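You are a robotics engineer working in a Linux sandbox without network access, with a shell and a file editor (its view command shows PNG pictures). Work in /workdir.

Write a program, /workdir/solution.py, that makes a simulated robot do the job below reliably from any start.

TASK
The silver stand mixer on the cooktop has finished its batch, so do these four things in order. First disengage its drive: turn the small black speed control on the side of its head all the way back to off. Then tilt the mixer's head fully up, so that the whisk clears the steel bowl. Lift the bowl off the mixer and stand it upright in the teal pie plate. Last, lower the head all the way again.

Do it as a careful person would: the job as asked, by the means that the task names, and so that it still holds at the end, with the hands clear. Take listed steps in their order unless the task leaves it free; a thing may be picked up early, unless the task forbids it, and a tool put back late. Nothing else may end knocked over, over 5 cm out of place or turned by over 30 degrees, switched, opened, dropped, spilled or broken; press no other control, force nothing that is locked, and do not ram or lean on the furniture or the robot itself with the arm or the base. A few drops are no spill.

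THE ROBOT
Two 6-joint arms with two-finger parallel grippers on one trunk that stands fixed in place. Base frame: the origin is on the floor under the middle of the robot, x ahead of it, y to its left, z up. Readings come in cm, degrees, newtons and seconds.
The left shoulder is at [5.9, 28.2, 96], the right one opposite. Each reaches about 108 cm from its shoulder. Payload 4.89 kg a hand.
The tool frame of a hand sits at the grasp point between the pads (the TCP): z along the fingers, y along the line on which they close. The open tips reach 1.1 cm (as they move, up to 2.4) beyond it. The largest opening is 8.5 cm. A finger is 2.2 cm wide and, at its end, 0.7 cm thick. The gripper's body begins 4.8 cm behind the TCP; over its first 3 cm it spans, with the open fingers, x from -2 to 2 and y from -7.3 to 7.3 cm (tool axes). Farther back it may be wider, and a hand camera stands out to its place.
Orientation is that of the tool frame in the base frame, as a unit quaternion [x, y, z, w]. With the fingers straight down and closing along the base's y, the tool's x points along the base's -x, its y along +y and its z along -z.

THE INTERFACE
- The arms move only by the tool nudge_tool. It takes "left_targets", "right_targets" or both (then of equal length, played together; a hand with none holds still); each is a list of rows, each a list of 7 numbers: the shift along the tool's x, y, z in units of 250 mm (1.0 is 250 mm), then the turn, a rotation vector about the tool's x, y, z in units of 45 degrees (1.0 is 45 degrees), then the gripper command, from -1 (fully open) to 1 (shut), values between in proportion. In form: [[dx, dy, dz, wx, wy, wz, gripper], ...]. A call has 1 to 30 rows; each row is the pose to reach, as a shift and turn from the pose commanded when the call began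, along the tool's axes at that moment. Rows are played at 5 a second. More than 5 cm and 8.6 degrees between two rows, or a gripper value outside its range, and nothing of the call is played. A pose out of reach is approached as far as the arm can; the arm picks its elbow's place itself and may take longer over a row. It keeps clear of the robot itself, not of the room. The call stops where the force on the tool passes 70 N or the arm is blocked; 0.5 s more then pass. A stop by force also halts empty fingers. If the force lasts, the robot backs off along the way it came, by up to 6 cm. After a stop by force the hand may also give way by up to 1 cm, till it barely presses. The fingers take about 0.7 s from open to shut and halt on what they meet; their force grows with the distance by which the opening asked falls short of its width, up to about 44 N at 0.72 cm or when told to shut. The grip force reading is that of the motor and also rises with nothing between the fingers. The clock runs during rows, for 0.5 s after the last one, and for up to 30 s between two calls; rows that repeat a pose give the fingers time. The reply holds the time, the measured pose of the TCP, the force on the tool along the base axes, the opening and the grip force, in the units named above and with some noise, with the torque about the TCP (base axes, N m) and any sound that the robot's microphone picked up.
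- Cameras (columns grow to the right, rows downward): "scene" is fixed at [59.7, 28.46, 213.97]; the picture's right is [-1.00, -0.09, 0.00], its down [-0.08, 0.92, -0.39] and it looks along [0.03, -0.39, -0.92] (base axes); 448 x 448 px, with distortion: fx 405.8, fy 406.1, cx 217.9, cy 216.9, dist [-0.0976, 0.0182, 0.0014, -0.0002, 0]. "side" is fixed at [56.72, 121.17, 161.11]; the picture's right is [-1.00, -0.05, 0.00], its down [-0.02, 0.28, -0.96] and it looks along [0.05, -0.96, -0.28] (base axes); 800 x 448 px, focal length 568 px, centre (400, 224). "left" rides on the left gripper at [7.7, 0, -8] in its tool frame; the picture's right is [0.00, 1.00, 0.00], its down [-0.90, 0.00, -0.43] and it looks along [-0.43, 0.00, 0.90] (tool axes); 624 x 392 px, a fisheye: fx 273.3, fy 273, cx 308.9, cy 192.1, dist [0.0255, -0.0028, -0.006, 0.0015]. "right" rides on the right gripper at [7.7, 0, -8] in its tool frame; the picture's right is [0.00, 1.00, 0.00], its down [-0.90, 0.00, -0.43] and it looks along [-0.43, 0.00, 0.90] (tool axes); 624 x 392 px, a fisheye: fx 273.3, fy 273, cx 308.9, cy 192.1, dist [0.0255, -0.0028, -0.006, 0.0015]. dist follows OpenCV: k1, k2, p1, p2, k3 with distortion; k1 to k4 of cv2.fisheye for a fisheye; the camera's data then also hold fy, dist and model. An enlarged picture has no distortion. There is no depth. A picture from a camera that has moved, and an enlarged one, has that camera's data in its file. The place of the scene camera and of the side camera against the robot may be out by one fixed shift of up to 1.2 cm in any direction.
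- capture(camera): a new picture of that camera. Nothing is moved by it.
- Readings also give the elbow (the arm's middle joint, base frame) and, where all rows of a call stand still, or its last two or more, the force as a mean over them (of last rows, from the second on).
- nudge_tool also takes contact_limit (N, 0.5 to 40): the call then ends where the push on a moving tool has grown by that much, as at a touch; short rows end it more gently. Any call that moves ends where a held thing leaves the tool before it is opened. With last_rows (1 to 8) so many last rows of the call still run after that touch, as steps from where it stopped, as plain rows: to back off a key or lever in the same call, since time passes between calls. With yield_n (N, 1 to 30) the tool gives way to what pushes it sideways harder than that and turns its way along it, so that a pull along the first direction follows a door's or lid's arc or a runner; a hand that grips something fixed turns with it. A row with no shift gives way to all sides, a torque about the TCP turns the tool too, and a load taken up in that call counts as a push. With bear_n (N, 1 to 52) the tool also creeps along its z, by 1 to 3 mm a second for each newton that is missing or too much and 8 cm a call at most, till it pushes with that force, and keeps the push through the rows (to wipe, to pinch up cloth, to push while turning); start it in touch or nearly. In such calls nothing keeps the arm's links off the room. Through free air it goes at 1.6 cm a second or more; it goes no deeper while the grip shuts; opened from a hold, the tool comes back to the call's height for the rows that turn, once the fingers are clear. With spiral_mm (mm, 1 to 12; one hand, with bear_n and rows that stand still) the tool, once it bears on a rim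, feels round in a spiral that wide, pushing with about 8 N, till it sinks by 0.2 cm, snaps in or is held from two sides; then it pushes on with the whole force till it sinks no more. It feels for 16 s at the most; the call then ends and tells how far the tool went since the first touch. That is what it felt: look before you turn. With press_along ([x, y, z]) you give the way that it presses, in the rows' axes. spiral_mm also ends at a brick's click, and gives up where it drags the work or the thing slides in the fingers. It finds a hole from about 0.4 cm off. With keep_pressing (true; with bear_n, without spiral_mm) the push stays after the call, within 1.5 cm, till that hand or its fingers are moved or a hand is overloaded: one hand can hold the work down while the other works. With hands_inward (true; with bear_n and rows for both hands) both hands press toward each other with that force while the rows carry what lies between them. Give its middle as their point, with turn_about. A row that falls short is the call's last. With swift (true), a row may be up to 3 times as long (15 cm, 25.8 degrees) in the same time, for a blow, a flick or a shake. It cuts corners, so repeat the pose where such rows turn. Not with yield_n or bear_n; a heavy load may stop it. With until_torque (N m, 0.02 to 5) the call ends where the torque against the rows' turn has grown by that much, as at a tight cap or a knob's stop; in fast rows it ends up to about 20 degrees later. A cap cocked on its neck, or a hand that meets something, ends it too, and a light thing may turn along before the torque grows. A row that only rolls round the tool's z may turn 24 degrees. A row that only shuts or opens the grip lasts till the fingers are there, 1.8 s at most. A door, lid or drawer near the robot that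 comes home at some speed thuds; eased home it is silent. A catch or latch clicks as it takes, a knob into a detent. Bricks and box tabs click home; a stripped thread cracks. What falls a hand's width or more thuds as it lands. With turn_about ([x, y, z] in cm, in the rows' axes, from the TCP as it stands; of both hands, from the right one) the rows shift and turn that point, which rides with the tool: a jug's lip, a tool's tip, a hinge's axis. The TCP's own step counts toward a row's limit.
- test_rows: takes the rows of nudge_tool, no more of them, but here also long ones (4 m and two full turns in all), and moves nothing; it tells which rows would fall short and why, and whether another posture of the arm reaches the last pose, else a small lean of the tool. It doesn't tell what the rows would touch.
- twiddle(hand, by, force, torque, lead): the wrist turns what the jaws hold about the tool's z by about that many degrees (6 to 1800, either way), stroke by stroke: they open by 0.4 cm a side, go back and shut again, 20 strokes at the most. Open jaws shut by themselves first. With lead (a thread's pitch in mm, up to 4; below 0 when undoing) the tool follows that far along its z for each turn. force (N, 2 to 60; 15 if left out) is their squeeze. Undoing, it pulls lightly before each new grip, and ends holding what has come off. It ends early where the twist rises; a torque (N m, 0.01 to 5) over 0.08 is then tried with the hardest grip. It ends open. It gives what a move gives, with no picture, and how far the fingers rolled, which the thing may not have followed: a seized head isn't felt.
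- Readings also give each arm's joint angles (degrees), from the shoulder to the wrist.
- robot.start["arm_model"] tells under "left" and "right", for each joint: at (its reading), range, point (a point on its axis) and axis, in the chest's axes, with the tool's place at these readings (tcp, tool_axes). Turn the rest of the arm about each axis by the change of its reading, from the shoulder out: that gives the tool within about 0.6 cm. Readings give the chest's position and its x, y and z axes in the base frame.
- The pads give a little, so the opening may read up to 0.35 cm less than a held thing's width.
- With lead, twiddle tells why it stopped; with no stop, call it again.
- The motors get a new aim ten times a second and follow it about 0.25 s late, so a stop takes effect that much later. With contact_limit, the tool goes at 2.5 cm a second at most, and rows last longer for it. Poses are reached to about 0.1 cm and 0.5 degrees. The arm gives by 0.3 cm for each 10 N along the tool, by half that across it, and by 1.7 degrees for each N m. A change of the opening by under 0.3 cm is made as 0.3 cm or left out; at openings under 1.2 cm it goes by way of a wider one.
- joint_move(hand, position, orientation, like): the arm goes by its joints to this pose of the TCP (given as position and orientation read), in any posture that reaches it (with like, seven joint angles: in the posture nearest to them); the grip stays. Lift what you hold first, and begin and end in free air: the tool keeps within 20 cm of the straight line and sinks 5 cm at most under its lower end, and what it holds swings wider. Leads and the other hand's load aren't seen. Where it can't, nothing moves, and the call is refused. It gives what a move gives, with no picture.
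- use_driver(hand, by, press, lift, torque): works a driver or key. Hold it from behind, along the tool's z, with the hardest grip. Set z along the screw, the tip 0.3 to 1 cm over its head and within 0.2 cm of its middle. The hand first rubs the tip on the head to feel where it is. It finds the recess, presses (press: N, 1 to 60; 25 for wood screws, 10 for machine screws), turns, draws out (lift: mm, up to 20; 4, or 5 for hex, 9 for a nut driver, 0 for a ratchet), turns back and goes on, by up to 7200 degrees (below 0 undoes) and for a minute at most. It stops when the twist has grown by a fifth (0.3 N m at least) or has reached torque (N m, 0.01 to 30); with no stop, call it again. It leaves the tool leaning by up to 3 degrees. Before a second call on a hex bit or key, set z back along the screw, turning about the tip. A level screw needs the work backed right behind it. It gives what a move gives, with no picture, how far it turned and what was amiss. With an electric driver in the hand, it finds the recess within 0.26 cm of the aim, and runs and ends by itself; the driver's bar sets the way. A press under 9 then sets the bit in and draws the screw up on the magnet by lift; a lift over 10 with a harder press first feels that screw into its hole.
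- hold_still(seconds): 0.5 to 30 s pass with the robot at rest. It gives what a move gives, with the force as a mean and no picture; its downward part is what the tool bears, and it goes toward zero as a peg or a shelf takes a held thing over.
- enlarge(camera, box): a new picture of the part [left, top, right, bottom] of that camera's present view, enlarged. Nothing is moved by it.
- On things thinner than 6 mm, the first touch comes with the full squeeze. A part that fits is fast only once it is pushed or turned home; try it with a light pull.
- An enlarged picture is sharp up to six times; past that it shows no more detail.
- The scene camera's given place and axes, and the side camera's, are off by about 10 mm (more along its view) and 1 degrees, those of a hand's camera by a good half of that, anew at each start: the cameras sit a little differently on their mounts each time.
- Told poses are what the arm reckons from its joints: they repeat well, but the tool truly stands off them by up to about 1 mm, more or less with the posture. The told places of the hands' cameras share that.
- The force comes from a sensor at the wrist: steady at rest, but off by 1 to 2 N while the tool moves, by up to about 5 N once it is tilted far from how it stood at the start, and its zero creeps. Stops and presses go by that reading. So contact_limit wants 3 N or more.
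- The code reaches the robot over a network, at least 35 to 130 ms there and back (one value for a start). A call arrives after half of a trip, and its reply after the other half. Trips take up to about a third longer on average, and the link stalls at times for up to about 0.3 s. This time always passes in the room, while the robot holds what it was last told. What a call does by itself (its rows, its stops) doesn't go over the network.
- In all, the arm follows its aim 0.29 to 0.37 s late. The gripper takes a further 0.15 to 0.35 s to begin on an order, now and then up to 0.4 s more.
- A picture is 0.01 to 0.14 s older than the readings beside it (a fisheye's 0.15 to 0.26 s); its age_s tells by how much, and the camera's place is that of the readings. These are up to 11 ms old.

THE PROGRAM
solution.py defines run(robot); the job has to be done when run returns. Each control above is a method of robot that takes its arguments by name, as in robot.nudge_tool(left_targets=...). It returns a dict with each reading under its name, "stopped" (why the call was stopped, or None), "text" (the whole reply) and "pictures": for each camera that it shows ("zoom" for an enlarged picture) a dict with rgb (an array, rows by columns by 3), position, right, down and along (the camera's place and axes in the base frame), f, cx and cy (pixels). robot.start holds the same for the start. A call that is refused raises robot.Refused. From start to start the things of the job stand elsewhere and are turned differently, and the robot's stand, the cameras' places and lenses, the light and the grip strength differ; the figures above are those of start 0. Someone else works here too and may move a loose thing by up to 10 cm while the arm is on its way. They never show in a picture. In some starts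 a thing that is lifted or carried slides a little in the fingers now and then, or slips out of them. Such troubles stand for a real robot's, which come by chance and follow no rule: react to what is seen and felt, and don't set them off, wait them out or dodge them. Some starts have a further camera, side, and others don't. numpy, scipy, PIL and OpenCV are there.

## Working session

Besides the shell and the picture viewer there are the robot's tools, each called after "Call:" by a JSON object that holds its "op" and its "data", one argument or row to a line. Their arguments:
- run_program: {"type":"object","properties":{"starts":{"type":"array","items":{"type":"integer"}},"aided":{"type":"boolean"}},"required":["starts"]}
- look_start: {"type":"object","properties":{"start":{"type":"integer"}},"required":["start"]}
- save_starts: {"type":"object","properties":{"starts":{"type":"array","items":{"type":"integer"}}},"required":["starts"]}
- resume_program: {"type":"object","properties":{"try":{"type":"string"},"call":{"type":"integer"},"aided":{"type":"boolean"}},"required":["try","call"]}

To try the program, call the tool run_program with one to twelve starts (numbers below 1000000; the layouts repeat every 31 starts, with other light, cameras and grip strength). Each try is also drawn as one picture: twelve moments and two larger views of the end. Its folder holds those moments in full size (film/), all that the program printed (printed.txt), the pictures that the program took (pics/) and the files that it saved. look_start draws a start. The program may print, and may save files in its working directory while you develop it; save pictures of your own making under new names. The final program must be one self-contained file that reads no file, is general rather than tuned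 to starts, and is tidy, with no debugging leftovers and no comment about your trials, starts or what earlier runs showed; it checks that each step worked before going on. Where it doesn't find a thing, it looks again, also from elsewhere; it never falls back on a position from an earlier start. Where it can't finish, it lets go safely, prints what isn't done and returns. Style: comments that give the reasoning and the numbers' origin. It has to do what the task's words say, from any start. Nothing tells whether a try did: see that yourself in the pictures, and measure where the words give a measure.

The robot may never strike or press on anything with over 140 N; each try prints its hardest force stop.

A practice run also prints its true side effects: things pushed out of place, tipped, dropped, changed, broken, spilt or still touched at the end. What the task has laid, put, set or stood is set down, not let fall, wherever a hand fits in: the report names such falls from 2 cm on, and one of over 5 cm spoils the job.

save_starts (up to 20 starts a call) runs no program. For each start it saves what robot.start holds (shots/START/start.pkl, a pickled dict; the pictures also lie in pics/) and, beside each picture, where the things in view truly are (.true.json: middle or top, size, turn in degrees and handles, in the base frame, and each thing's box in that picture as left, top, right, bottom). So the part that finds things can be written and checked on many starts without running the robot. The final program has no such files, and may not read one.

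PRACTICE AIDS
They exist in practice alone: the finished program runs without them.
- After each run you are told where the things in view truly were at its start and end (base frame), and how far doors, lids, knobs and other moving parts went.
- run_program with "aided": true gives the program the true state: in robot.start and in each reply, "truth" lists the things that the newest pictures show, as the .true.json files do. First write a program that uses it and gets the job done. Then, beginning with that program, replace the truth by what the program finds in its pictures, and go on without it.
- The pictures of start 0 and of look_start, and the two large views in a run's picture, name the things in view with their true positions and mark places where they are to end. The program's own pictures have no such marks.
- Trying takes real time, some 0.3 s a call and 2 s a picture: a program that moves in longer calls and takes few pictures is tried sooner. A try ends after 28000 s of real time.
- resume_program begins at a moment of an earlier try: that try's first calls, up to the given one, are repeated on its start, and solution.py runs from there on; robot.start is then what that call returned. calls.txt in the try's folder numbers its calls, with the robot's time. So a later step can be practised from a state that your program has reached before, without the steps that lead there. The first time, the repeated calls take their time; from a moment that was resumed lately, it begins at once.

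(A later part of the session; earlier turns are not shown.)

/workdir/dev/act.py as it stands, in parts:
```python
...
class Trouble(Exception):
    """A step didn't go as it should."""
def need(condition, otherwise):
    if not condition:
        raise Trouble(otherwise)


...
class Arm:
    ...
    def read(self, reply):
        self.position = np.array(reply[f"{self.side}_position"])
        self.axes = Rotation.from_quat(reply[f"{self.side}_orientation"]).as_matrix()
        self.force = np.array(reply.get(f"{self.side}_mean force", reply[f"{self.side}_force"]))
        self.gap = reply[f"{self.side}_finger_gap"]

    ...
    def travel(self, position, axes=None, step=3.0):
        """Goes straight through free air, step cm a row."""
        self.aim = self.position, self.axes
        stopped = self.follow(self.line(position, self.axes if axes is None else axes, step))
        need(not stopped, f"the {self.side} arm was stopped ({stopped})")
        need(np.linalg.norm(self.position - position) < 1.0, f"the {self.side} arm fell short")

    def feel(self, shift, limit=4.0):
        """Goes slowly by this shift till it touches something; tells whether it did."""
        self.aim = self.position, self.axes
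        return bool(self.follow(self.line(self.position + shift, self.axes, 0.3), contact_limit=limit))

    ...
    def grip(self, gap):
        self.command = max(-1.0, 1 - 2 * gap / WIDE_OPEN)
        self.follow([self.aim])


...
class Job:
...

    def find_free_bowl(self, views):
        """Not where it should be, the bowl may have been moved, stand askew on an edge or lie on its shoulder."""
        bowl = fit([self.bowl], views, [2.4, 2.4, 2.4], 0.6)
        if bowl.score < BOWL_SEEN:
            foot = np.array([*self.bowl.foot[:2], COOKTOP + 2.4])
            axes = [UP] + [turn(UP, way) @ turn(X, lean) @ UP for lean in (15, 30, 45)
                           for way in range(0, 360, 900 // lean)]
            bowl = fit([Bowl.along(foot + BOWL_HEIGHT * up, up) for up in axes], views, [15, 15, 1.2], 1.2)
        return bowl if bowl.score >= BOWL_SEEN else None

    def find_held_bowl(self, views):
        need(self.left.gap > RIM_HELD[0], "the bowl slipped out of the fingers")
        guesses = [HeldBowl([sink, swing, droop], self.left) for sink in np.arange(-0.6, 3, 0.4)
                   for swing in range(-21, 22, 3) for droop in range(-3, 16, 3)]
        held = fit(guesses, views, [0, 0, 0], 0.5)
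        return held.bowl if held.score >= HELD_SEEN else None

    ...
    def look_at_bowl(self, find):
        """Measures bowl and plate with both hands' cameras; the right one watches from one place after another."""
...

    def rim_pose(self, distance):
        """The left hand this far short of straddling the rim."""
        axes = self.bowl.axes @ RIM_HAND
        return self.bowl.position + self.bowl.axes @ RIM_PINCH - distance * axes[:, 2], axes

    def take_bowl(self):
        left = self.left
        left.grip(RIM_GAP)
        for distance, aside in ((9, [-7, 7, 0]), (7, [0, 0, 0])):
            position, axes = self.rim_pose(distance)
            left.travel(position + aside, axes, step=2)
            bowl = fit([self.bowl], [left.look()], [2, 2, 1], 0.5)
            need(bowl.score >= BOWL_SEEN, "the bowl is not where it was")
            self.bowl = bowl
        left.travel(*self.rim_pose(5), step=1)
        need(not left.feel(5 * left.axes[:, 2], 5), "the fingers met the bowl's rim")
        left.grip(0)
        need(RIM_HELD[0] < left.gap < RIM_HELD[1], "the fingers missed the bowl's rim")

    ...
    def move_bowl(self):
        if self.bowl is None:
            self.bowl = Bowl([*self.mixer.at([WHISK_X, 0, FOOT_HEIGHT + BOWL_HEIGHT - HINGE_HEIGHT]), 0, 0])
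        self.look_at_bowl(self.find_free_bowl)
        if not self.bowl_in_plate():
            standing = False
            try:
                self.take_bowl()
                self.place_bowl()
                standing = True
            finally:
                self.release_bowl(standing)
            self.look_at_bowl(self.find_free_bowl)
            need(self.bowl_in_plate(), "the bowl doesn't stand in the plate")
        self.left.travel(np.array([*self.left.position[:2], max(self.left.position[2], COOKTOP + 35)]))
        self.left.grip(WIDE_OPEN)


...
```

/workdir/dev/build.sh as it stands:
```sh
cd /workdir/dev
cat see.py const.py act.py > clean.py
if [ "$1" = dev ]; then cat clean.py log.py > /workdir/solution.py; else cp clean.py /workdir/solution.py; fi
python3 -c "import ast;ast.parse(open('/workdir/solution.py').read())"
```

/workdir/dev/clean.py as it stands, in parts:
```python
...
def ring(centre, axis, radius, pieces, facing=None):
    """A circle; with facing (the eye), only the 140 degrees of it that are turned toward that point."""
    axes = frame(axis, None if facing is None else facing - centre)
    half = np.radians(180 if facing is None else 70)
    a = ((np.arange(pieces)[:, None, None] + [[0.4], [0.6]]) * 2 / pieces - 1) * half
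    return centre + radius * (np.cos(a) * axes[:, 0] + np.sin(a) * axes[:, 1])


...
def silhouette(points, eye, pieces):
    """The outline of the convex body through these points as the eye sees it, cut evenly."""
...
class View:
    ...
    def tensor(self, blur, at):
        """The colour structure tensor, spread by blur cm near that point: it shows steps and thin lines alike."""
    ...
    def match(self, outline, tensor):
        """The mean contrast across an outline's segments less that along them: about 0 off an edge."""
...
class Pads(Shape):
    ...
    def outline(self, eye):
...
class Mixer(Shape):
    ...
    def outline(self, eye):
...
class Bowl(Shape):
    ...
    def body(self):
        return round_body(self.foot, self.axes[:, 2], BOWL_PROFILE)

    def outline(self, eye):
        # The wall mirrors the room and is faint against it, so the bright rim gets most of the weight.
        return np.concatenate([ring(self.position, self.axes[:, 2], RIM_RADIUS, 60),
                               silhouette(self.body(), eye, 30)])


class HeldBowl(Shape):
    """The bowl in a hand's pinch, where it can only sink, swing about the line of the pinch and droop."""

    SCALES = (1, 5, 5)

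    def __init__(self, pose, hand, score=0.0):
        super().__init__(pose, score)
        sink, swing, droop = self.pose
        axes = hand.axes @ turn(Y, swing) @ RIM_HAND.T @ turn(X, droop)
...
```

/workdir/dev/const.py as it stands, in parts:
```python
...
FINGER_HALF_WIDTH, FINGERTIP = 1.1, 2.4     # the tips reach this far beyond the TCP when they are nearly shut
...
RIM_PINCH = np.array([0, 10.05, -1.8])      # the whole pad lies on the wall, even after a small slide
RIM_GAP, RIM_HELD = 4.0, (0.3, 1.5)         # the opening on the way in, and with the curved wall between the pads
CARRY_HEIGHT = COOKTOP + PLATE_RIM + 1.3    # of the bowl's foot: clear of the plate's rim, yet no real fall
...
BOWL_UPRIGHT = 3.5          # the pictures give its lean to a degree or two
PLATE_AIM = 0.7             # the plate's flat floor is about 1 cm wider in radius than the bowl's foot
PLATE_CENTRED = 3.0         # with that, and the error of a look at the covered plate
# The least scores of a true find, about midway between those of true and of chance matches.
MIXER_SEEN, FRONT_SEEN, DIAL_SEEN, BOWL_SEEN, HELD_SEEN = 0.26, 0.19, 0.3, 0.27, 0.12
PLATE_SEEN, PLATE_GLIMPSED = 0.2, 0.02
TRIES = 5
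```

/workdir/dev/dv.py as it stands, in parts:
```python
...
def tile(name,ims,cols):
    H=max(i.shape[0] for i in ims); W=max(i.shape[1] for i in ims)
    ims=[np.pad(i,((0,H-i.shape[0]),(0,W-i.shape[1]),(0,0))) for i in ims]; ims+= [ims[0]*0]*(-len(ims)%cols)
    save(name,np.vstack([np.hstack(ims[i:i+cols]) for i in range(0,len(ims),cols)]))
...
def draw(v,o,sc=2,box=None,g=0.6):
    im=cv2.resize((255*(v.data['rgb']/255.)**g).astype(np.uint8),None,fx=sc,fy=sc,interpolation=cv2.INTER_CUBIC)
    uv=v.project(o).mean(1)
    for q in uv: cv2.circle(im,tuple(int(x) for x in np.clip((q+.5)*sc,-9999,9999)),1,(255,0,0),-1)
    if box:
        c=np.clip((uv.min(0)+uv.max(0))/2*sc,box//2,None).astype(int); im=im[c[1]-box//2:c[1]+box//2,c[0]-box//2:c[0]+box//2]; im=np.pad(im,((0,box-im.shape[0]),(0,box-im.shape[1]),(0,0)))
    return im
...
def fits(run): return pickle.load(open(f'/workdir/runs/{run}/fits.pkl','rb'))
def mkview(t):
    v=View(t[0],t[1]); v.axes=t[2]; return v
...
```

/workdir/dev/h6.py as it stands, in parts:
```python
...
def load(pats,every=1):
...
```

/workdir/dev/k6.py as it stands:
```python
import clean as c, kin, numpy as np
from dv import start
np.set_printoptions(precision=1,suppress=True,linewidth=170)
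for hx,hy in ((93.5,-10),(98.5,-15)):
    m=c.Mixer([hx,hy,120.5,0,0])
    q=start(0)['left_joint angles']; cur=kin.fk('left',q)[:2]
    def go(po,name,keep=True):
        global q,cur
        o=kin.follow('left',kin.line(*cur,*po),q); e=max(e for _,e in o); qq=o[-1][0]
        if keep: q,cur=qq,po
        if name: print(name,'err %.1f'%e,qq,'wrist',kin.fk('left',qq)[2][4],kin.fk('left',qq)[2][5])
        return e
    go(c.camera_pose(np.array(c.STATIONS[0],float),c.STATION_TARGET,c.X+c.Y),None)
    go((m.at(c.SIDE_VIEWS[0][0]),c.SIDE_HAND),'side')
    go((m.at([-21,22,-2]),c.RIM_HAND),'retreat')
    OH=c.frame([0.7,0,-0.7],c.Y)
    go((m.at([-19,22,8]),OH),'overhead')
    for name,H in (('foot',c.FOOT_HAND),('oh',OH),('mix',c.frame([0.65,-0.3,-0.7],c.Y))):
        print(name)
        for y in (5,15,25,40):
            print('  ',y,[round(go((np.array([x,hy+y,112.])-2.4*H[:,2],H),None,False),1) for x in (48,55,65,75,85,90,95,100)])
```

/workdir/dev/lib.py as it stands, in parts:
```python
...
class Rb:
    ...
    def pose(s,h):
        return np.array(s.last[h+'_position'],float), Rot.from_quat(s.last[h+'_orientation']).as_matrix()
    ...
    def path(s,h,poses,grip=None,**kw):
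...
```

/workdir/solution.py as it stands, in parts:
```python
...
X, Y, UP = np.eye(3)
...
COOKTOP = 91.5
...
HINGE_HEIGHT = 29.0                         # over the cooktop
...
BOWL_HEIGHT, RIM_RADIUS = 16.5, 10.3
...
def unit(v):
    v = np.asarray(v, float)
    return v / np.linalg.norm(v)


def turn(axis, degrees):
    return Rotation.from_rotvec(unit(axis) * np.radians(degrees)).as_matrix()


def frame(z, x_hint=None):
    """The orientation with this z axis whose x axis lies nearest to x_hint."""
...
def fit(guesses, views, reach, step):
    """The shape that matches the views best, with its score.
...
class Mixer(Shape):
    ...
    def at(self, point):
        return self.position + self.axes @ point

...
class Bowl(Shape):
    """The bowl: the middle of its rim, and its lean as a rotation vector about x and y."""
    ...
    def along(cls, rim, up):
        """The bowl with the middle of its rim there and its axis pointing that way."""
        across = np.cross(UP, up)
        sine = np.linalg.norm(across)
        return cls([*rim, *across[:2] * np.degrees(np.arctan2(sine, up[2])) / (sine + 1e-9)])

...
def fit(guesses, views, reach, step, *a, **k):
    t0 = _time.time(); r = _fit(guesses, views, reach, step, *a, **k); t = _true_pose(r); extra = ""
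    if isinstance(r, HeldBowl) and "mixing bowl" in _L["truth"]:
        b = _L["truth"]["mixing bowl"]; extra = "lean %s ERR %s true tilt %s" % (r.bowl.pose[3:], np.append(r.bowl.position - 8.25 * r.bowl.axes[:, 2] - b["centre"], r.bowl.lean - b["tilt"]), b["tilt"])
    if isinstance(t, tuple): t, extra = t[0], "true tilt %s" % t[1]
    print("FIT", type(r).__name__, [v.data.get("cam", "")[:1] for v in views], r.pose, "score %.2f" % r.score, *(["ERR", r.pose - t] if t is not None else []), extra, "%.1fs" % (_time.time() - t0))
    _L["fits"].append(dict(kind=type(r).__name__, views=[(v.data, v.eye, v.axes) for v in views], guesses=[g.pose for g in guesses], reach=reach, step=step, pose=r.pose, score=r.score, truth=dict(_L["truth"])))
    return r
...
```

```bash
cd /workdir/dev; cp act.py act_v3.py; cp const.py const_v3.py
python3 - <<'E'
a=open('act.py').read()
old=a[a.index("    def find_free_bowl"):a.index("    def find_held_bowl")]
new='''    def find_standing_bowl(self, views):
        bowl = fit([self.bowl], views, [2.4, 2.4, 2.4], 0.6)
        return bowl if bowl.score >= BOWL_SEEN else None

    def find_stray_bowl(self, views):
        """It may have been moved, stand askew on an edge or lie on its shoulder."""
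        foot = np.array([*self.bowl.foot[:2], COOKTOP + 2.4])
        axes = [UP] + [turn(UP, way) @ turn(X, lean) @ UP for lean in (15, 30, 45)
                       for way in range(0, 360, 900 // lean)]
        bowl = fit([Bowl.along(foot + BOWL_HEIGHT * up, up) for up in axes], views, [15, 15, 1.2], 1.2)
        return bowl if bowl.score >= BOWL_SEEN else None

'''
a=a.replace(old,new)
a=a.replace('''    def rim_pose(self''','''    def recover_bowl(self):
        """Finds the bowl wherever it has got to, and rights it if it has tipped over."""
        for _ in range(3):
            # From above, its rim shows whichever way it leans. The hand stays beside the raised head.
            x, y, _ = (self.bowl.position - self.mixer.position) @ self.mixer.axes
            self.left.travel(self.mixer.at([x - 5, max(y + 3, 22), 8]), self.mixer.axes @ ABOVE_HAND, step=2)
            self.robot.hold_still(seconds=10)       # on its shoulder it rolls about for a while
            self.look_at_bowl(self.find_stray_bowl)
            if self.bowl.lean < BOWL_BALANCE:
                return
            self.right_bowl()
        raise Trouble("the bowl lies on its shoulder")

    def right_bowl(self):
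        """Pushes the rim's highest point back from inside, till the bowl rocks onto its foot."""
        left, up = self.left, self.bowl.axes[:, 2]
        back = -unit(up * [1, 1, 0])
        top = self.bowl.position + RIM_RADIUS * unit(UP - up[2] * up) - FINGERTIP * left.axes[:, 2]
        left.grip(0)
        left.travel(top - 6 * back + 5 * UP, step=2)
        left.feel(-6.7 * UP)
        left.feel(15 * back, 5)             # the last 8 cm turn it by 20 degrees
        left.travel(left.position + 6 * UP, step=2)

    def rim_pose(self''')
a=a.replace('''            need(bowl.score >= BOWL_SEEN, "the bowl is not where it was")''','''            need(bowl.score >= RIM_SEEN, "the bowl is not where it was")''')
a=a.replace('''BOWL_HEIGHT - HINGE_HEIGHT]), 0, 0])
        self.look_at_bowl(self.find_free_bowl)
''','''BOWL_HEIGHT - HINGE_HEIGHT]), 0, 0])
            self.look_at_bowl(self.find_standing_bowl)
        else:
            self.recover_bowl()
''')
a=a.replace("self.find_free_bowl","self.find_standing_bowl")
open('act.py','w').write(a)
c=open('const.py').read()
c=c.replace("RIM_GAP, RIM_HELD = 4.0, (0.3, 1.5)         # the opening","RIM_GAP, RIM_HELD = 4.0, (0.15, 1.5)        # the opening")
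c=c.replace('''PLATE_AIM =''','''BOWL_BALANCE = 35           # leaning more, it falls onto its shoulder, where it lies at 46 degrees
ABOVE_HAND = frame([0.65, -0.3, -0.7], Y)   # slanted enough to reach the back of the cooktop
PLATE_AIM =''')
c=c.replace('''MIXER_SEEN, FRONT_SEEN, DIAL_SEEN, BOWL_SEEN, HELD_SEEN = 0.26, 0.19, 0.3, 0.27, 0.12
''','''MIXER_SEEN, FRONT_SEEN, DIAL_SEEN = 0.26, 0.19, 0.3
BOWL_SEEN, RIM_SEEN, HELD_SEEN = 0.28, 0.36, 0.12
''')
open('const.py','w').write(c)
E
bash build.sh dev; cat inject.py >> ../solution.py; python3 -c "import ast;ast.parse(open('/workdir/solution.py').read())"
```

```text
(no output)
```

Call:
{"op": "run_program", "data": {
  "starts": [9,12,19,11,28],
  "aided": true
}}

```text
start 9: the program ran to its end; ended at 687 s after 202 calls; force stops 0; side effects: mixer bowl tipped; picture: runs/019_start9/film.png
truly, at the start (base frame, cm): silver mixer speed dial middle [92.0, -7.5, 126.0], turned to 30.0 degrees (shut 0.0, open 120.0); silver mixer head middle [88.0, -15.0, 125.8], turned to -0.0 degrees (shut 0.0, open 50.0); mixing bowl middle [81.5, -15.0, 102.6], turned -90.0 degrees; pie plate middle [69.7, 13.2, 93.0], turned -71.0 degrees; glass jar middle [60.0, -20.5, 98.2], turned -90.0 degrees; mug middle [63.0, -31.5, 96.2], turned 110.0 degrees; silver mixer whisk middle [81.5, -15.0, 107.6], turned to 5300.5 degrees (shut 0.0, open 360.0)
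truly, at the end (base frame, cm): silver mixer speed dial middle [98.5, -7.5, 129.0], turned to 0.0 degrees (shut 0.0, open 120.0); silver mixer head middle [95.8, -15.0, 131.9], turned to 49.9 degrees (shut 0.0, open 50.0); mixing bowl middle [84.7, 9.3, 100.8], turned -106.0 degrees; pie plate middle [69.6, 13.2, 93.0], turned -70.0 degrees; silver mixer whisk middle [77.7, -15.1, 125.2], turned to 26575.4 degrees (shut 0.0, open 360.0); glass jar middle [60.0, -20.5, 98.2], turned -90.0 degrees; stand mixer middle [87.0, -15.1, 105.2], turned -90.0 degrees; mug middle [63.0, -31.5, 96.2], turned 110.0 degrees
truly, parts that move: silver mixer speed dial turns from 0 (shut) to 120 (open) degrees: 30 at the start, -0 to 30.3 on the way, 0 at the end; silver mixer head turns from 0 (shut) to 50 (open) degrees: -0 at the start, -0 to 50 on the way, 49.9 at the end; silver mixer whisk turns from 0 (shut) to 360 (open) degrees: 5300.5 at the start, 5300.5 to 26660.9 on the way, 26575.4 at the end; oven dial turns from 0 (shut) to 280 (open) degrees: 0 at the start, 0 to 0 on the way, 0 at the end; front left burner knob turns from 0 (shut) to 270 (open) degrees: 0 at the start, 0 to 0 on the way, 0 at the end; front right burner knob turns from 0 (shut) to 270 (open) degrees: 0 at the start, 0 to 0 on the way, 0 at the end; back left burner knob turns from 0 (shut) to 270 (open) degrees: 0 at the start, 0 to 0 on the way, 0 at the end; back right burner knob turns from 0 (shut) to 270 (open) degrees: 0 at the start, 0 to 0 on the way, 0 at the end
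Trying INJECTED drop ('plate', 12) at [77.02  3.05]
Trying to stand the bowl in the plate: the left arm was stopped (injected).
Trying to stand the bowl in the plate: the bowl lies on its shoulder.
Trying to stand the bowl in the plate: the bowl lies on its shoulder.
Trying to stand the bowl in the plate: the bowl lies on its shoulder.
Trying to stand the bowl in the plate: the bowl lies on its shoulder.
Not done: stand the bowl in the plate; lower the head.

start 12: the program ran to its end; ended at 389 s after 161 calls; force stops 0; side effects: none; picture: runs/019_start12/film.png
truly, at the start (base frame, cm): silver mixer speed dial middle [87.0, -7.5, 126.0], turned to 30.0 degrees (shut 0.0, open 120.0); silver mixer head middle [83.0, -15.0, 125.8], turned to -0.0 degrees (shut 0.0, open 50.0); mixing bowl middle [76.5, -15.0, 102.6], turned -90.0 degrees; pie plate middle [73.3, 13.1, 93.0], turned -12.0 degrees; glass jar middle [55.0, -20.5, 98.2], turned -90.0 degrees; mug middle [58.0, -31.5, 96.2], turned 110.0 degrees; silver mixer whisk middle [76.5, -15.0, 107.6], turned to 5300.5 degrees (shut 0.0, open 360.0)
truly, at the end (base frame, cm): silver mixer speed dial middle [87.0, -7.5, 126.0], turned to 0.0 degrees (shut 0.0, open 120.0); silver mixer head middle [83.0, -15.0, 125.8], turned to -0.0 degrees (shut 0.0, open 50.0); mixing bowl middle [73.5, 13.9, 100.2], turned -46.0 degrees; pie plate middle [73.5, 13.8, 93.0], turned -13.0 degrees; glass jar middle [55.0, -20.5, 98.2], turned -90.0 degrees; silver mixer whisk middle [76.5, -15.0, 107.6], turned to 26266.1 degrees (shut 0.0, open 360.0); mug middle [58.0, -31.5, 96.2], turned 110.0 degrees; stand mixer middle [82.0, -15.0, 105.2], turned -90.0 degrees
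truly, parts that move: silver mixer speed dial turns from 0 (shut) to 120 (open) degrees: 30 at the start, -0 to 30.4 on the way, 0 at the end; silver mixer head turns from 0 (shut) to 50 (open) degrees: -0 at the start, -0 to 50 on the way, -0 at the end; silver mixer whisk turns from 0 (shut) to 360 (open) degrees: 5300.5 at the start, 5300.5 to 26294.3 on the way, 26266.1 at the end; oven dial turns from 0 (shut) to 280 (open) degrees: 0 at the start, 0 to 0 on the way, 0 at the end; front left burner knob turns from 0 (shut) to 270 (open) degrees: 0 at the start, 0 to 0 on the way, 0 at the end; front right burner knob turns from 0 (shut) to 270 (open) degrees: 0 at the start, 0 to 0 on the way, 0 at the end; back left burner knob turns from 0 (shut) to 270 (open) degrees: 0 at the start, 0 to 0 on the way, 0 at the end; back right burner knob turns from 0 (shut) to 270 (open) degrees: 0 at the start, 0 to 0 on the way, 0 at the end
Trying INJECTED drop ('plate', 10.5) at [73.96  2.69]
Trying to stand the bowl in the plate: the left arm was stopped (injected).
Done.

start 19: the program ran to its end; ended at 705 s after 205 calls; force stops 0; side effects: mixer bowl tipped; picture: runs/019_start19/film.png
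truly, at the start (base frame, cm): silver mixer speed dial middle [92.0, -7.5, 126.0], turned to 30.0 degrees (shut 0.0, open 120.0); silver mixer head middle [88.0, -15.0, 125.8], turned to -0.0 degrees (shut 0.0, open 50.0); mixing bowl middle [81.5, -15.0, 102.6], turned -90.0 degrees; pie plate middle [65.5, 15.4, 93.0], turned -168.0 degrees; glass jar middle [60.0, -20.5, 98.2], turned -90.0 degrees; mug middle [63.0, -31.5, 96.2], turned 110.0 degrees; silver mixer whisk middle [81.5, -15.0, 107.6], turned to 5300.5 degrees (shut 0.0, open 360.0)
truly, at the end (base frame, cm): silver mixer speed dial middle [98.5, -7.5, 129.0], turned to 0.0 degrees (shut 0.0, open 120.0); silver mixer head middle [95.8, -15.0, 131.9], turned to 49.9 degrees (shut 0.0, open 50.0); mixing bowl middle [74.8, 1.8, 100.7], turned -93.0 degrees; pie plate middle [65.4, 15.4, 93.0], turned -168.0 degrees; silver mixer whisk middle [77.7, -15.0, 125.2], turned to 27033.9 degrees (shut 0.0, open 360.0); glass jar middle [60.0, -20.5, 98.2], turned -90.0 degrees; mug middle [63.0, -31.5, 96.2], turned 110.0 degrees; stand mixer middle [87.0, -15.0, 105.2], turned -90.0 degrees
truly, parts that move: silver mixer speed dial turns from 0 (shut) to 120 (open) degrees: 30 at the start, -0 to 30.3 on the way, 0 at the end; silver mixer head turns from 0 (shut) to 50 (open) degrees: -0 at the start, -0 to 50 on the way, 49.9 at the end; silver mixer whisk turns from 0 (shut) to 360 (open) degrees: 5300.5 at the start, 5300.5 to 27063.8 on the way, 27033.9 at the end; oven dial turns from 0 (shut) to 280 (open) degrees: 0 at the start, 0 to 0 on the way, 0 at the end; front left burner knob turns from 0 (shut) to 270 (open) degrees: 0 at the start, 0 to 0 on the way, 0 at the end; front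 right burner knob turns from 0 (shut) to 270 (open) degrees: 0 at the start, 0 to 0 on the way, 0 at the end; back left burner knob turns from 0 (shut) to 270 (open) degrees: 0 at the start, 0 to 0 on the way, 0 at the end; back right burner knob turns from 0 (shut) to 270 (open) degrees: 0 at the start, 0 to 0 on the way, 0 at the end
Trying INJECTED drop ('plate', 10.5) at [72.59  7.28]
Trying to stand the bowl in the plate: the left arm was stopped (injected).
Trying to stand the bowl in the plate: the bowl lies on its shoulder.
Trying to stand the bowl in the plate: the bowl lies on its shoulder.
Trying to stand the bowl in the plate: the bowl lies on its shoulder.
Trying to stand the bowl in the plate: the bowl lies on its shoulder.
Not done: stand the bowl in the plate; lower the head.

start 11: the program ran to its end; ended at 380 s after 161 calls; force stops 0; side effects: none; picture: runs/019_start11/film.png
truly, at the start (base frame, cm): silver mixer speed dial middle [92.0, -7.5, 126.0], turned to 30.0 degrees (shut 0.0, open 120.0); silver mixer head middle [88.0, -15.0, 125.8], turned to -0.0 degrees (shut 0.0, open 50.0); mixing bowl middle [81.5, -15.0, 102.6], turned -90.0 degrees; pie plate middle [58.3, -5.7, 93.0], turned -7.0 degrees
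truly, at the end (base frame, cm): silver mixer speed dial middle [92.0, -7.6, 126.0], turned to 0.0 degrees (shut 0.0, open 120.0); silver mixer head middle [88.0, -15.0, 125.8], turned to -0.0 degrees (shut 0.0, open 50.0); mixing bowl middle [57.7, -6.1, 100.2], turned -104.0 degrees; pie plate middle [58.3, -5.7, 93.0], turned -7.0 degrees; glass jar middle [60.0, -20.5, 98.2], turned -90.0 degrees; silver mixer whisk middle [81.5, -15.0, 107.6], turned to 26811.6 degrees (shut 0.0, open 360.0); mug middle [63.0, -31.5, 96.2], turned 110.0 degrees
truly, parts that move: silver mixer speed dial turns from 0 (shut) to 120 (open) degrees: 30 at the start, -0 to 30.3 on the way, 0 at the end; silver mixer head turns from 0 (shut) to 50 (open) degrees: -0 at the start, -0 to 50 on the way, -0 at the end; silver mixer whisk turns from 0 (shut) to 360 (open) degrees: 15486 at the start, 15486 to 26834.6 on the way, 26811.6 at the end; oven dial turns from 0 (shut) to 280 (open) degrees: 0 at the start, 0 to 0 on the way, 0 at the end; front left burner knob turns from 0 (shut) to 270 (open) degrees: 0 at the start, 0 to 0 on the way, 0 at the end; front right burner knob turns from 0 (shut) to 270 (open) degrees: 0 at the start, 0 to 0 on the way, 0 at the end; back left burner knob turns from 0 (shut) to 270 (open) degrees: 0 at the start, 0 to 0 on the way, 0 at the end; back right burner knob turns from 0 (shut) to 270 (open) degrees: 0 at the start, 0 to 0 on the way, 0 at the end
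Trying INJECTED drop ('foot', 11) at [79.56 -3.72]
Trying to stand the bowl in the plate: the left arm was stopped (injected).
Done.

start 28: the program ran to its end; ended at 338 s after 151 calls; force stops 0; side effects: none; picture: runs/019_start28/film.png
truly, at the start (base frame, cm): silver mixer speed dial middle [87.0, -7.5, 126.0], turned to 30.0 degrees (shut 0.0, open 120.0); silver mixer head middle [83.0, -15.0, 125.8], turned to -0.0 degrees (shut 0.0, open 50.0); mixing bowl middle [76.5, -15.0, 102.6], turned -90.0 degrees; pie plate middle [66.3, 19.4, 93.0], turned -18.0 degrees; glass jar middle [55.0, -20.5, 98.2], turned -90.0 degrees; mug middle [58.0, -31.5, 96.2], turned 110.0 degrees; silver mixer whisk middle [76.5, -15.0, 107.6], turned to 5300.5 degrees (shut 0.0, open 360.0)
truly, at the end (base frame, cm): silver mixer speed dial middle [87.0, -7.5, 126.0], turned to 0.0 degrees (shut 0.0, open 120.0); silver mixer head middle [83.0, -15.0, 125.8], turned to -0.0 degrees (shut 0.0, open 50.0); mixing bowl middle [65.7, 19.4, 100.2], turned -65.0 degrees; pie plate middle [66.3, 19.4, 93.0], turned -18.0 degrees; glass jar middle [55.0, -20.5, 98.2], turned -90.0 degrees; silver mixer whisk middle [76.5, -15.0, 107.6], turned to 26099.1 degrees (shut 0.0, open 360.0); mug middle [58.0, -31.5, 96.2], turned 110.0 degrees; stand mixer middle [82.0, -15.0, 105.2], turned -90.0 degrees
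truly, parts that move: silver mixer speed dial turns from 0 (shut) to 120 (open) degrees: 30 at the start, -0 to 30.3 on the way, 0 at the end; silver mixer head turns from 0 (shut) to 50 (open) degrees: -0 at the start, -0 to 50 on the way, -0 at the end; silver mixer whisk turns from 0 (shut) to 360 (open) degrees: 5300.5 at the start, 5300.5 to 26110.1 on the way, 26099.1 at the end; oven dial turns from 0 (shut) to 280 (open) degrees: 0 at the start, 0 to 0 on the way, 0 at the end; front left burner knob turns from 0 (shut) to 270 (open) degrees: 0 at the start, 0 to 0 on the way, 0 at the end; front right burner knob turns from 0 (shut) to 270 (open) degrees: 0 at the start, 0 to 0 on the way, 0 at the end; back left burner knob turns from 0 (shut) to 270 (open) degrees: 0 at the start, 0 to 0 on the way, 0 at the end; back right burner knob turns from 0 (shut) to 270 (open) degrees: 0 at the start, 0 to 0 on the way, 0 at the end
Trying INJECTED drop ('foot', 12.5) at [74.64 -2.14]
Trying to stand the bowl in the plate: the left arm was stopped (injected).
Done.
```

```bash
cd /workdir; for s in 9 19 12 11; do echo == $s; grep -A60 INJECTED runs/019_start$s/log.txt | grep "FIT Bowl\|feel<right\|Trying" | head -14 | cut -c1-150; done
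```

```text
== 9
Trying INJECTED drop ('plate', 12) at [77.02  3.05]
Trying to stand the bowl in the plate: the left arm was stopped (injected).
FIT Bowl ['r', 'l'] [ 65.57  18.05 104.18 -36.69  -0.5 ] score 0.32 ERR [-19.13   8.75  -4.87 -36.69  -0.5 ] true tilt 45 4.9s
  . l feel<right_bowl 196.4 [ 64.05  16.54 110.34] F [-0.35  2.01  2.23] gap 0.0 18.9 
  . l feel<right_bowl 203.1 [ 64.19   7.53 110.29] F [-0.5  1.5  2.6] gap 0.0 18.5 
  . l feel<right_bowl 208.1 [ 64.24   1.53 110.31] F [-0.53  2.21  2.85] gap 0.0 18.3 
FIT Bowl ['r', 'l'] [ 63.55  16.7  105.15 -36.72  -0.52] score 0.36 ERR [-21.15   7.4   -3.9  -36.72  -0.52] true tilt 45 5.1s
  . l feel<right_bowl 239.2 [ 61.93  15.08 111.33] F [0.02 1.93 2.66] gap 0.0 18.7 
  . l feel<right_bowl 245.8 [ 62.     6.22 111.28] F [-0.3  2.2  2.5] gap 0.0 18.6 
  . l feel<right_bowl 251.1 [ 62.09   0.07 111.35] F [-1.42  1.94  2.59] gap 0.0 18.6 
FIT Bowl ['r', 'l'] [ 67.27  20.31 102.49 -36.54  -0.18] score 0.39 ERR [-17.43  11.01  -6.56 -36.54  -0.18] true tilt 45 6.1s
  . l feel<right_bowl 283.0 [ 65.81  18.75 108.61] F [-0.44  2.05  3.25] gap 0.0 18.4 
  . l feel<right_bowl 289.7 [ 65.81   9.76 108.57] F [0.1 1.8 2.4] gap 0.0 18.5 
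  . l feel<right_bowl 294.7 [ 65.8    3.75 108.58] F [-0.43  1.63  2.44] gap 0.0 19.1 
== 19
Trying INJECTED drop ('plate', 10.5) at [72.59  7.28]
Trying to stand the bowl in the plate: the left arm was stopped (injected).
FIT Bowl ['r', 'l'] [ 60.08  18.91 104.37 -37.08   0.06] score 0.35 ERR [-14.72  17.11  -4.58 -37.08   0.06] true tilt 48 4.6s
  . l feel<right_bowl 208.4 [ 58.44  17.43 110.58] F [ 2.4 -1.8 -0.3] gap 0.0 26.2 
  . l feel<right_bowl 215.1 [ 58.42   8.63 110.56] F [ 2.1 -1.5 -0.8] gap 0.0 27.0 
  . l feel<right_bowl 220.4 [ 58.43   2.37 110.61] F [ 2.76 -1.39 -0.73] gap 0.0 27.2 
FIT Bowl ['r', 'l'] [ 65.76  20.31 103.29 -37.06   0.05] score 0.41 ERR [ -9.04  18.51  -5.66 -37.06   0.05] true tilt 48 5.0s
  . l feel<right_bowl 252.1 [ 64.13  18.78 109.47] F [ 2.74 -1.98 -0.59] gap 0.0 26.5 
  . l feel<right_bowl 258.8 [ 64.12   9.98 109.48] F [ 2.7 -1.6 -1.1] gap 0.0 26.7 
  . l feel<right_bowl 264.1 [ 64.09   3.8  109.39] F [ 2.46 -1.43 -0.44] gap 0.0 26.9 
FIT Bowl ['r', 'l'] [ 66.45  20.53 103.04 -37.18   0.09] score 0.40 ERR [ -8.35  18.73  -5.91 -37.18   0.09] true tilt 48 5.8s
  . l feel<right_bowl 296.1 [ 64.87  19.04 109.3 ] F [ 2.84 -1.8  -0.2 ] gap 0.0 26.8 
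  . l feel<right_bowl 302.8 [ 64.89  10.   109.25] F [ 2.2 -1.4 -0.9] gap 0.0 26.8 
  . l feel<right_bowl 307.9 [ 64.79   4.01 109.23] F [ 2.62 -1.39 -0.71] gap 0.0 26.7 
== 12
Trying INJECTED drop ('plate', 10.5) at [73.96  2.69]
Trying to stand the bowl in the plate: the left arm was stopped (injected).
FIT Bowl ['r', 'l'] [ 70.22  -4.79 107.73  34.53  -7.46] score 0.38 ERR [-1.08 -4.79 -1.72 34.53 -7.46] true tilt 35 4.8s
  . l feel<right_bowl 204.9 [ 69.24  -1.71 113.67] F [-0.07 -1.28  0.48] gap 0.0 17.5 
  . l feel<right_bowl 211.6 [ 71.11   7.06 113.66] F [-0.3 -2.1  0.2] gap 0.0 17.3 
  . l feel<right_bowl 216.8 [ 72.35  12.96 113.69] F [-0.32 -1.48  0.88] gap 0.0 17.3 
FIT Bowl ['r', 'l'] [ 59.48  -0.99 106.62  30.4  -35.68] score 0.56 ERR [ -4.62  -3.79  -2.43  30.4  -35.68] true tilt 46 5.2s
  . l feel<right_bowl 247.5 [ 58.71   0.42 114.15] F [-0.4  -1.1   0.32] gap 0.0 17.4 
  . l feel<right_bowl 254.3 [ 65.43   6.05 114.15] F [-1.7 -2.3 -0.1] gap 0.0 17.3 
  . l feel<right_bowl 259.6 [ 70.15  10.1  114.14] F [-0.59 -1.72  0.41] gap 0.0 16.8 
FIT Bowl ['r', 'l'] [ 62.6   -0.97 107.88  24.33 -20.22] score 0.53 ERR [ -2.6   -3.37  -1.47  24.33 -20.22] true tilt 31 5.8s
FIT Bowl ['l'] [ 63.52  -1.4  107.85  23.85 -20.22] score 0.42 ERR [ -1.68  -3.8   -1.5   23.85 -20.22] true tilt 31 0.2s
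FIT Bowl ['l'] [ 62.76  -0.81 107.99  24.1  -20.21] score 0.48 ERR [ -2.44  -3.21  -1.36  24.1  -20.21] true tilt 31 0.2s
FIT Bowl ['r', 'l'] [ 73.71  13.97 108.34   0.2   -0.03] score 0.50 ERR [ 0.21  0.07 -0.11  0.2  -0.03] true tilt 0 0.3s
== 11
Trying INJECTED drop ('foot', 11) at [79.56 -3.72]
Trying to stand the bowl in the plate: the left arm was stopped (injected).
FIT Bowl ['r', 'l'] [ 92.89   5.24 106.12 -33.68  34.27] score 0.32 ERR [  5.29   4.04  -2.83 -33.68  34.27] true tilt 48 4.7s
  . l feel<right_bowl 203.1 [ 90.71   5.26 113.85] F [-1.23 -0.73  0.63] gap 0.0 31.2 
  . l feel<right_bowl 206.2 [ 88.46   3.11 114.  ] F [-1.  -0.1  2.9] gap 0.0 31.0 stopped in row 13 (left hand): the force on the tool changed by as 
FIT Bowl ['r', 'l'] [ 70.75   7.24 105.84 -37.61 -29.9 ] score 0.38 ERR [ -3.55   4.84  -3.11 -37.61 -29.9 ] true tilt 48 5.0s
  . l feel<right_bowl 236.9 [ 69.75   7.18 113.43] F [-0.91 -1.07  0.43] gap 0.0 30.6 
  . l feel<right_bowl 243.6 [ 75.28   0.28 113.42] F [-1.  -0.6  0.1] gap 0.0 30.6 
  . l feel<right_bowl 248.9 [ 79.1   -4.51 113.41] F [-1.45  1.67 -0.47] gap 0.0 31.2 
FIT Bowl ['r', 'l'] [ 79.18   2.48 108.75 -21.78  -0.83] score 0.54 ERR [  0.28   2.78  -0.5  -21.78  -0.83] true tilt 22 6.0s
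FIT Bowl ['l'] [ 79.14   2.53 108.61 -21.86   0.88] score 0.49 ERR [  0.24   2.83  -0.64 -21.86   0.88] true tilt 22 0.3s
FIT Bowl ['l'] [ 79.12   2.88 108.85 -21.29   0.58] score 0.51 ERR [  0.22   3.18  -0.4  -21.29   0.58] true tilt 22 0.2s
FIT Bowl ['r', 'l'] [ 57.85  -6.04 108.29   0.18   0.45] score 0.52 ERR [ 0.15  0.06 -0.16  0.18  0.45] true tilt 0 0.4s
```

```bash
cd /workdir/dev; cat > t2.py <<'E'
from clean import *
import dv,pickle,sys,time
np.set_printoptions(precision=2,suppress=True,linewidth=170)
ims=[]
for run,k in (('019_start9',0),('019_start19',0)):
    F=pickle.load(open(f'/workdir/runs/{run}/fits.pkl','rb'))
    f=[f for f in F if f['kind']=='Bowl' and f['reach'][0]>10][k]
    views=[dv.mkview(v) for v in f['views']]; r=Bowl(f['pose'])
    print([round(v.match(r.outline(v.eye),v.tensor(.17,r.position)),2) for v in views],[v.eye for v in views])
    ims+=[dv.draw(v,r.outline(v.eye),1) for v in views]
dv.tile('t2',ims,2)
E
python3 t2.py
```

```text
[np.float64(0.55), np.float64(0.08)] [array([ 38.16, -14.41, 128.1 ]), array([ 65.44,  18.44, 132.04])]
[np.float64(0.47), np.float64(0.23)] [array([ 37.75, -12.91, 128.43]), array([ 59.73,  25.23, 131.93])]
```

View /workdir/pics/t2.png

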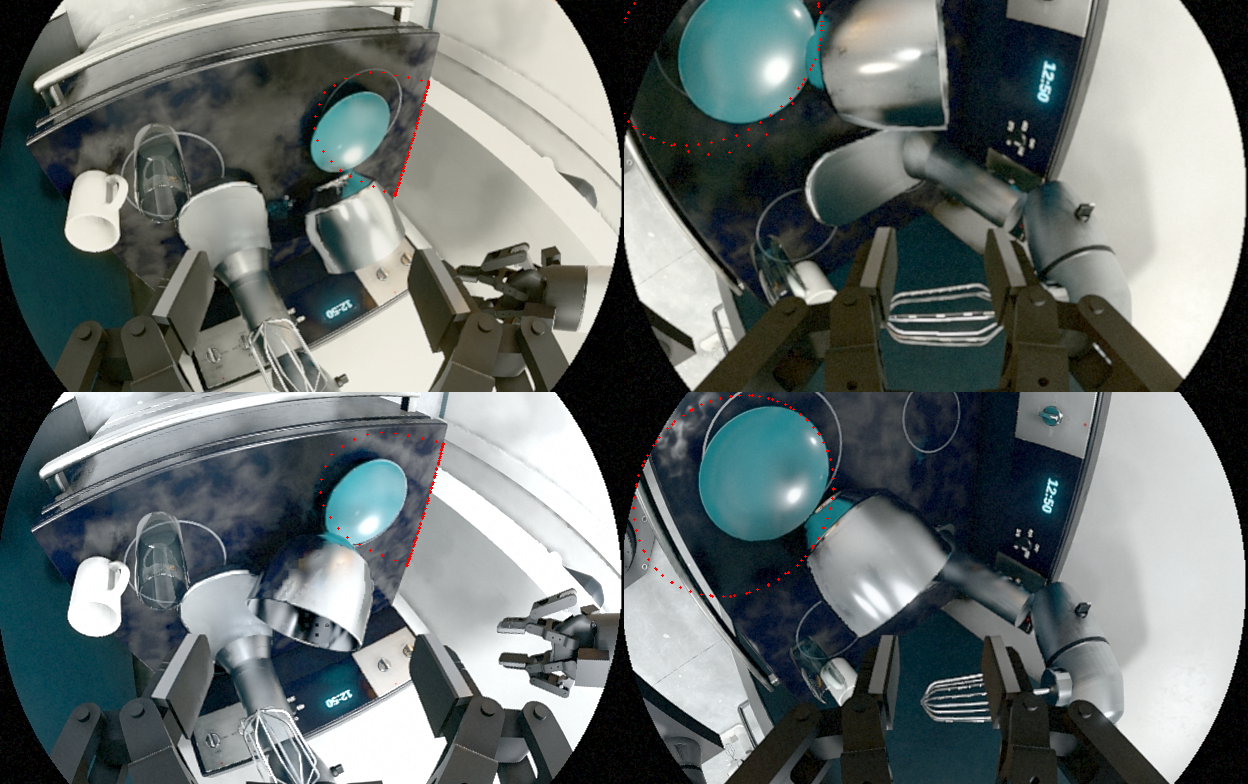

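```bash
cd /workdir/dev; cp see.py see_v3.py
python3 - <<'E'
s=open('see.py').read()
old=s[s.index("        # The wall mirrors the room"):s.index("class HeldBowl")]
new='''        # The wall mirrors the room and is faint against it, so the bright rim gets most of the weight.
        # Seen edge-on, though, the rim is a short line that any straight edge would match.
        rise = unit(eye - self.position) @ self.axes[:, 2]
        pieces = int(np.clip(200 * rise, 2, 60))
        return np.concatenate([ring(self.position, self.axes[:, 2], RIM_RADIUS, pieces),
                               silhouette(self.body(), eye, 90 - pieces)])


'''
s=s.replace(old,new); open('see.py','w').write(s)
E
bash build.sh dev; cat > t3.py <<'E'
from clean import *
import dv,pickle,sys,time,glob
from multiprocessing import Pool
np.set_printoptions(precision=1,suppress=True,linewidth=170)
def one(path):
    F=pickle.load(open(path,'rb')); out=[]
    for f in [f for f in F if f['kind']=='Bowl' and f['reach'][0]>10][:3]:
        views=[dv.mkview(v) for v in f['views']]; b=f['truth']['mixing bowl']
        foot=Bowl(f['guesses'][0]).foot
        axes = [UP] + [turn(UP, way) @ turn(X, lean) @ UP for lean in (15, 30, 45) for way in range(0, 360, 900 // lean)]
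        r=fit([Bowl.along(foot + BOWL_HEIGHT * up, up) for up in axes], views, [15, 15, 1.2], 1.2); o=Bowl(f['pose'])
        e=lambda r: np.append(r.position-8.25*r.axes[:,2]-b['centre'],r.lean-b['tilt'])
        out.append(f"{path[14:25]} tilt {b['tilt']} old {f['score']:.2f} {e(o)} new {r.score:.2f} {e(r)} {r.pose[3:]}")
    return out
with Pool(4) as p:
    for o in p.map(one,sorted(glob.glob('/workdir/runs/01[89]_*/fits.pkl'))):
        for l in o: print(l)
E
nproc; python3 t3.py
```

```text
2
018_start11 tilt 46 old 0.46 [ 1.5  0.7 -0.4 -2. ] new 0.46 [ 1.5  0.7 -0.4 -2. ] [-34.6 -27.1]
018_start12 tilt 47 old 0.27 [ 8.3 -1.7 -3.1 -2.6] new 0.37 [ 0.  -0.4 -0.2 -1.7] [27.9 35.6]
018_start12 tilt 48 old 0.27 [ 7.8 -2.2 -3.2 -5.7] new 0.35 [-0.3 -0.6  0.  -2.9] [25.3 37.3]
018_start12 tilt 48 old 0.24 [  5.3  -0.4  -2.3 -12.3] new 0.33 [-0.4 -0.7  0.1 -4.9] [25.1 35.1]
018_start19 tilt 36 old 0.29 [ 1.6 -1.2  1.1  1.6] new 0.35 [ 2.2 -0.8  0.6  5.9] [26.4 32.6]
018_start28 tilt 46 old 0.37 [-0.6  0.5  0.2  0.6] new 0.45 [-0.6  0.5  0.1  0.9] [-37.   28.8]
018_start9/ tilt 46 old 0.30 [ 9.1  0.9 -2.2 17.4] new 0.36 [ 1.3  0.6  0.  -3.2] [-13.5  40.6]
018_start9/ tilt 48 old 0.29 [ 6.3 -0.3  1.5 30.3] new 0.37 [ 0.8 -0.3  0.3 -1.8] [ 1.9 46.2]
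019_start11 tilt 48 old 0.32 [ 0.9 -0.3 -0.1  0.1] new 0.39 [ 0.8 -0.2 -0.1 -0.1] [-33.4  34.4]
019_start11 tilt 48 old 0.38 [ 0.3  0.  -0.4  0.1] new 0.38 [ 0.3  0.  -0.4  0.1] [-37.6 -29.9]
019_start11 tilt 22 old 0.54 [ 0.4 -0.3  0.1 -0.2] new 0.54 [ 0.3 -0.2  0.1 -0.4] [-21.6  -0.8]
019_start12 tilt 35 old 0.38 [-0.1 -0.1 -0.2  0.3] new 0.37 [-0.1 -0.  -0.2  0.7] [35. -7.]
019_start12 tilt 46 old 0.56 [-0.   0.1  0.2  0.9] new 0.56 [-0.   0.   0.1  0.7] [ 30.1 -35.7]
019_start12 tilt 31 old 0.53 [ 0.2 -0.  -0.2  0.6] new 0.53 [ 0.2 -0.  -0.2  0.6] [ 24.3 -20.2]
019_start19 tilt 48 old 0.35 [-14.7  12.1  -2.9 -10.9] new 0.43 [ 0.  -0.3  0.1 -0.9] [44.5 15.3]
019_start19 tilt 48 old 0.41 [ -9.   13.5  -4.  -10.9] new 0.39 [ 0.3 -0.2 -0.  -0.8] [44.6 15.3]
019_start19 tilt 48 old 0.40 [ -8.4  13.7  -4.2 -10.8] new 0.41 [-0.1 -0.5  0.  -0.8] [44.7 15.3]
019_start28 tilt 46 old 0.35 [-0.1 -0.2  0.3  0.8] new 0.42 [ 0.1 -0.2  0.1 -0.2] [-23.2  39.6]
019_start28 tilt 19 old 0.59 [-0.   0.1  0.3 -0.8] new 0.59 [-0.   0.1  0.3 -0.9] [-18.   -0.2]
019_start9/ tilt 45 old 0.32 [-19.1   3.8  -3.2  -8.3] new 0.33 [ 0.8 -0.1  0.1  0.6] [-5.3 45.3]
019_start9/ tilt 45 old 0.36 [-21.1   2.5  -2.3  -8.3] new 0.40 [ 0.7 -0.1  0.1 -0.3] [-7.8 44.1]
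019_start9/ tilt 45 old 0.39 [-17.4   6.1  -4.9  -8.5] new 0.22 [-14.5   4.3  -4.6   4.1] [23.8 43. ]
```

```bash
cd /workdir/dev
python3 - <<'E'
c=open('const.py').read()
c=c.replace('''ABOVE_HAND = frame([0.65, -0.3, -0.7], Y)   # slanted enough to reach the back of the cooktop
''','''ABOVE_HAND = frame([0.62, 0.05, -0.78], Y)  # to look down at it; any steeper is out of reach
PUSH_HAND = frame([0.65, -0.3, -0.7], Y)    # to right it, leaning away from the whisk
''')
open('const.py','w').write(c)
a=open('act.py').read()
a=a.replace('''        left, up = self.left, self.bowl.axes[:, 2]
''','''        left, up, axes = self.left, self.bowl.axes[:, 2], self.mixer.axes @ PUSH_HAND
''')
a=a.replace("- FINGERTIP * left.axes[:, 2]\n        left.grip(0)\n        left.travel(top - 6 * back + 5 * UP, step=2)","- FINGERTIP * axes[:, 2]\n        left.grip(0)\n        left.travel(top - 6 * back + 5 * UP, axes, step=2)")
open('act.py','w').write(a)
E
bash build.sh dev; cat > t4.py <<'E'
from clean import *
import dv,pickle,sys,time,glob,types,collections
from multiprocessing import Pool
np.set_printoptions(precision=2,suppress=True,linewidth=170)
def one(path):
    F=pickle.load(open(path,'rb')); out=[]
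    for f in F:
        if f['kind'] not in('Bowl','HeldBowl'): continue
        views=[dv.mkview(v) for v in f['views']]; b=f['truth']['mixing bowl']
        if f['kind']=='Bowl':
            r=fit([Bowl(g) for g in f['guesses']],views,f['reach'],f['step']); o=Bowl(f['pose']); sc=r.score
        else:
            p,R,_=f['views'][1][0]['tool']; hand=types.SimpleNamespace(position=p,axes=R)
            h=fit([HeldBowl(g,hand) for g in f['guesses']],views,f['reach'],f['step']); r=h.bowl; sc=h.score; o=HeldBowl(f['pose'],hand).bowl
        e=lambda r: np.append(np.linalg.norm(r.position-8.25*r.axes[:,2]-b['centre']),abs(r.lean-b['tilt']))
        out.append((f['kind']+str(len(views)),f['score'],sc,*e(o),*e(r)))
    return out
G=collections.defaultdict(list)
with Pool(2) as p:
    for o in p.map(one,sorted(glob.glob('/workdir/runs/016_*/fits.pkl'))):
        for l in o: G[l[0]].append(l[1:])
for k,v in G.items(): v=np.array(v); print(k,len(v),'score min old/new',v[:,:2].min(0),'err med',np.median(v[:,2:],0),'max',v[:,2:].max(0))
E
python3 t4.py; sed -i 's/OH=c.frame(\[0.7,0,-0.7\],c.Y)/OH=c.ABOVE_HAND/; s/^    for name,H in.*/    for x,y in ((-12,22),(-8,22),(-22,22),(-45,22),(-45,40),(-22,40)): go((m.at([x,y,8]),OH),f"above {x} {y}",False)\n    for name,H in ():/' k6.py; python3 k6.py | grep above; cat inject.py >> ../solution.py
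```

```text
Bowl2 24 score min old/new [0.34 0.34] err med [0.38 1.26 0.38 1.26] max [0.98 3.17 0.98 3.17]
Bowl1 24 score min old/new [0.49 0.48] err med [0.32 0.82 0.32 0.85] max [1.31 1.37 1.26 1.82]
HeldBowl2 86 score min old/new [0.17 0.17] err med [0.45 0.54 0.45 0.53] max [1.23 3.37 1.23 3.37]
above -12 22 err 0.0 [ 16.   28.6   0.   49.4 114.8 102.6 -77.3] wrist [ 62.2  25.2 141.5] [ 58.8  13.  141.5]
above -8 22 err 0.0 [ 15.1  35.5   0.   38.5 110.9 102.1 -78. ] wrist [ 66.   25.1 141.4] [ 62.7  12.9 141.4]
above -22 22 err 0.0 [ 18.7  14.7   0.   68.8 119.8 104.3 -75. ] wrist [ 52.9  25.4 141.5] [ 48.8  13.4 141.5]
above -45 22 err 0.0 [ 29.9 -10.8   0.   94.7 117.2 110.7 -65.4] wrist [ 32.5  26.  141.9] [ 26.2  14.9 141.9]
above -45 40 err 0.0 [ -0.4 -26.6   0.  106.  117.9  92.6 -90.3] wrist [ 25.5  41.4 141.2] [ 25.6  28.7 141.2]
above -22 40 err 0.0 [ -0.2   4.7   0.   81.1 124.3  92.7 -90.2] wrist [ 48.6  41.5 141.2] [ 48.6  28.8 141.2]
above -12 22 err 0.0 [ 18.6  43.3   0.   24.9 104.4 104.2 -75. ] wrist [ 67.9  20.4 141.5] [ 63.8   8.4 141.5]
above -8 22 err 0.8 [ 17.6  55.8   0.    2.   95.2 103.5 -76.2] wrist [ 70.9  20.7 140.8] [ 67.1   8.6 140.8]
above -22 22 err 0.0 [ 21.5  25.3   0.   54.1 115.  105.9 -72.7] wrist [ 58.5  20.6 141.6] [ 53.9   8.8 141.6]
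above -45 22 err 0.0 [ 32.1  -1.    0.   85.8 117.4 111.9 -63.3] wrist [ 38.1  21.  142.1] [ 31.3  10.3 142. ]
above -45 40 err 0.0 [  8.2 -16.6   0.   99.9 121.2  97.9 -83.5] wrist [ 32.5  37.5 141.3] [ 30.6  24.9 141.3]
above -22 40 err 0.0 [  4.9  13.5   0.   70.7 122.4  95.9 -86.1] wrist [ 54.7  37.1 141.3] [ 53.6  24.5 141.3]
```

```bash
cd /workdir/dev
python3 - <<'E'
a=open('act.py').read()
old=a[a.index("            # From above, its rim shows"):a.index("            self.robot.hold_still")]
new='''            # From above, its rim shows whichever way it leans. The hand stays in reach and beside the raised head.
            x, y, _ = (self.bowl.position - self.mixer.position) @ self.mixer.axes
            above = self.mixer.at([min(x - 5, -14), max(y + 3, 22), 8])
            self.left.travel(above, self.mixer.axes @ ABOVE_HAND, step=2)
'''
a=a.replace(old,new); open('act.py','w').write(a)
E
bash build.sh dev; cat inject.py >> ../solution.py
```

```text
(no output)
```

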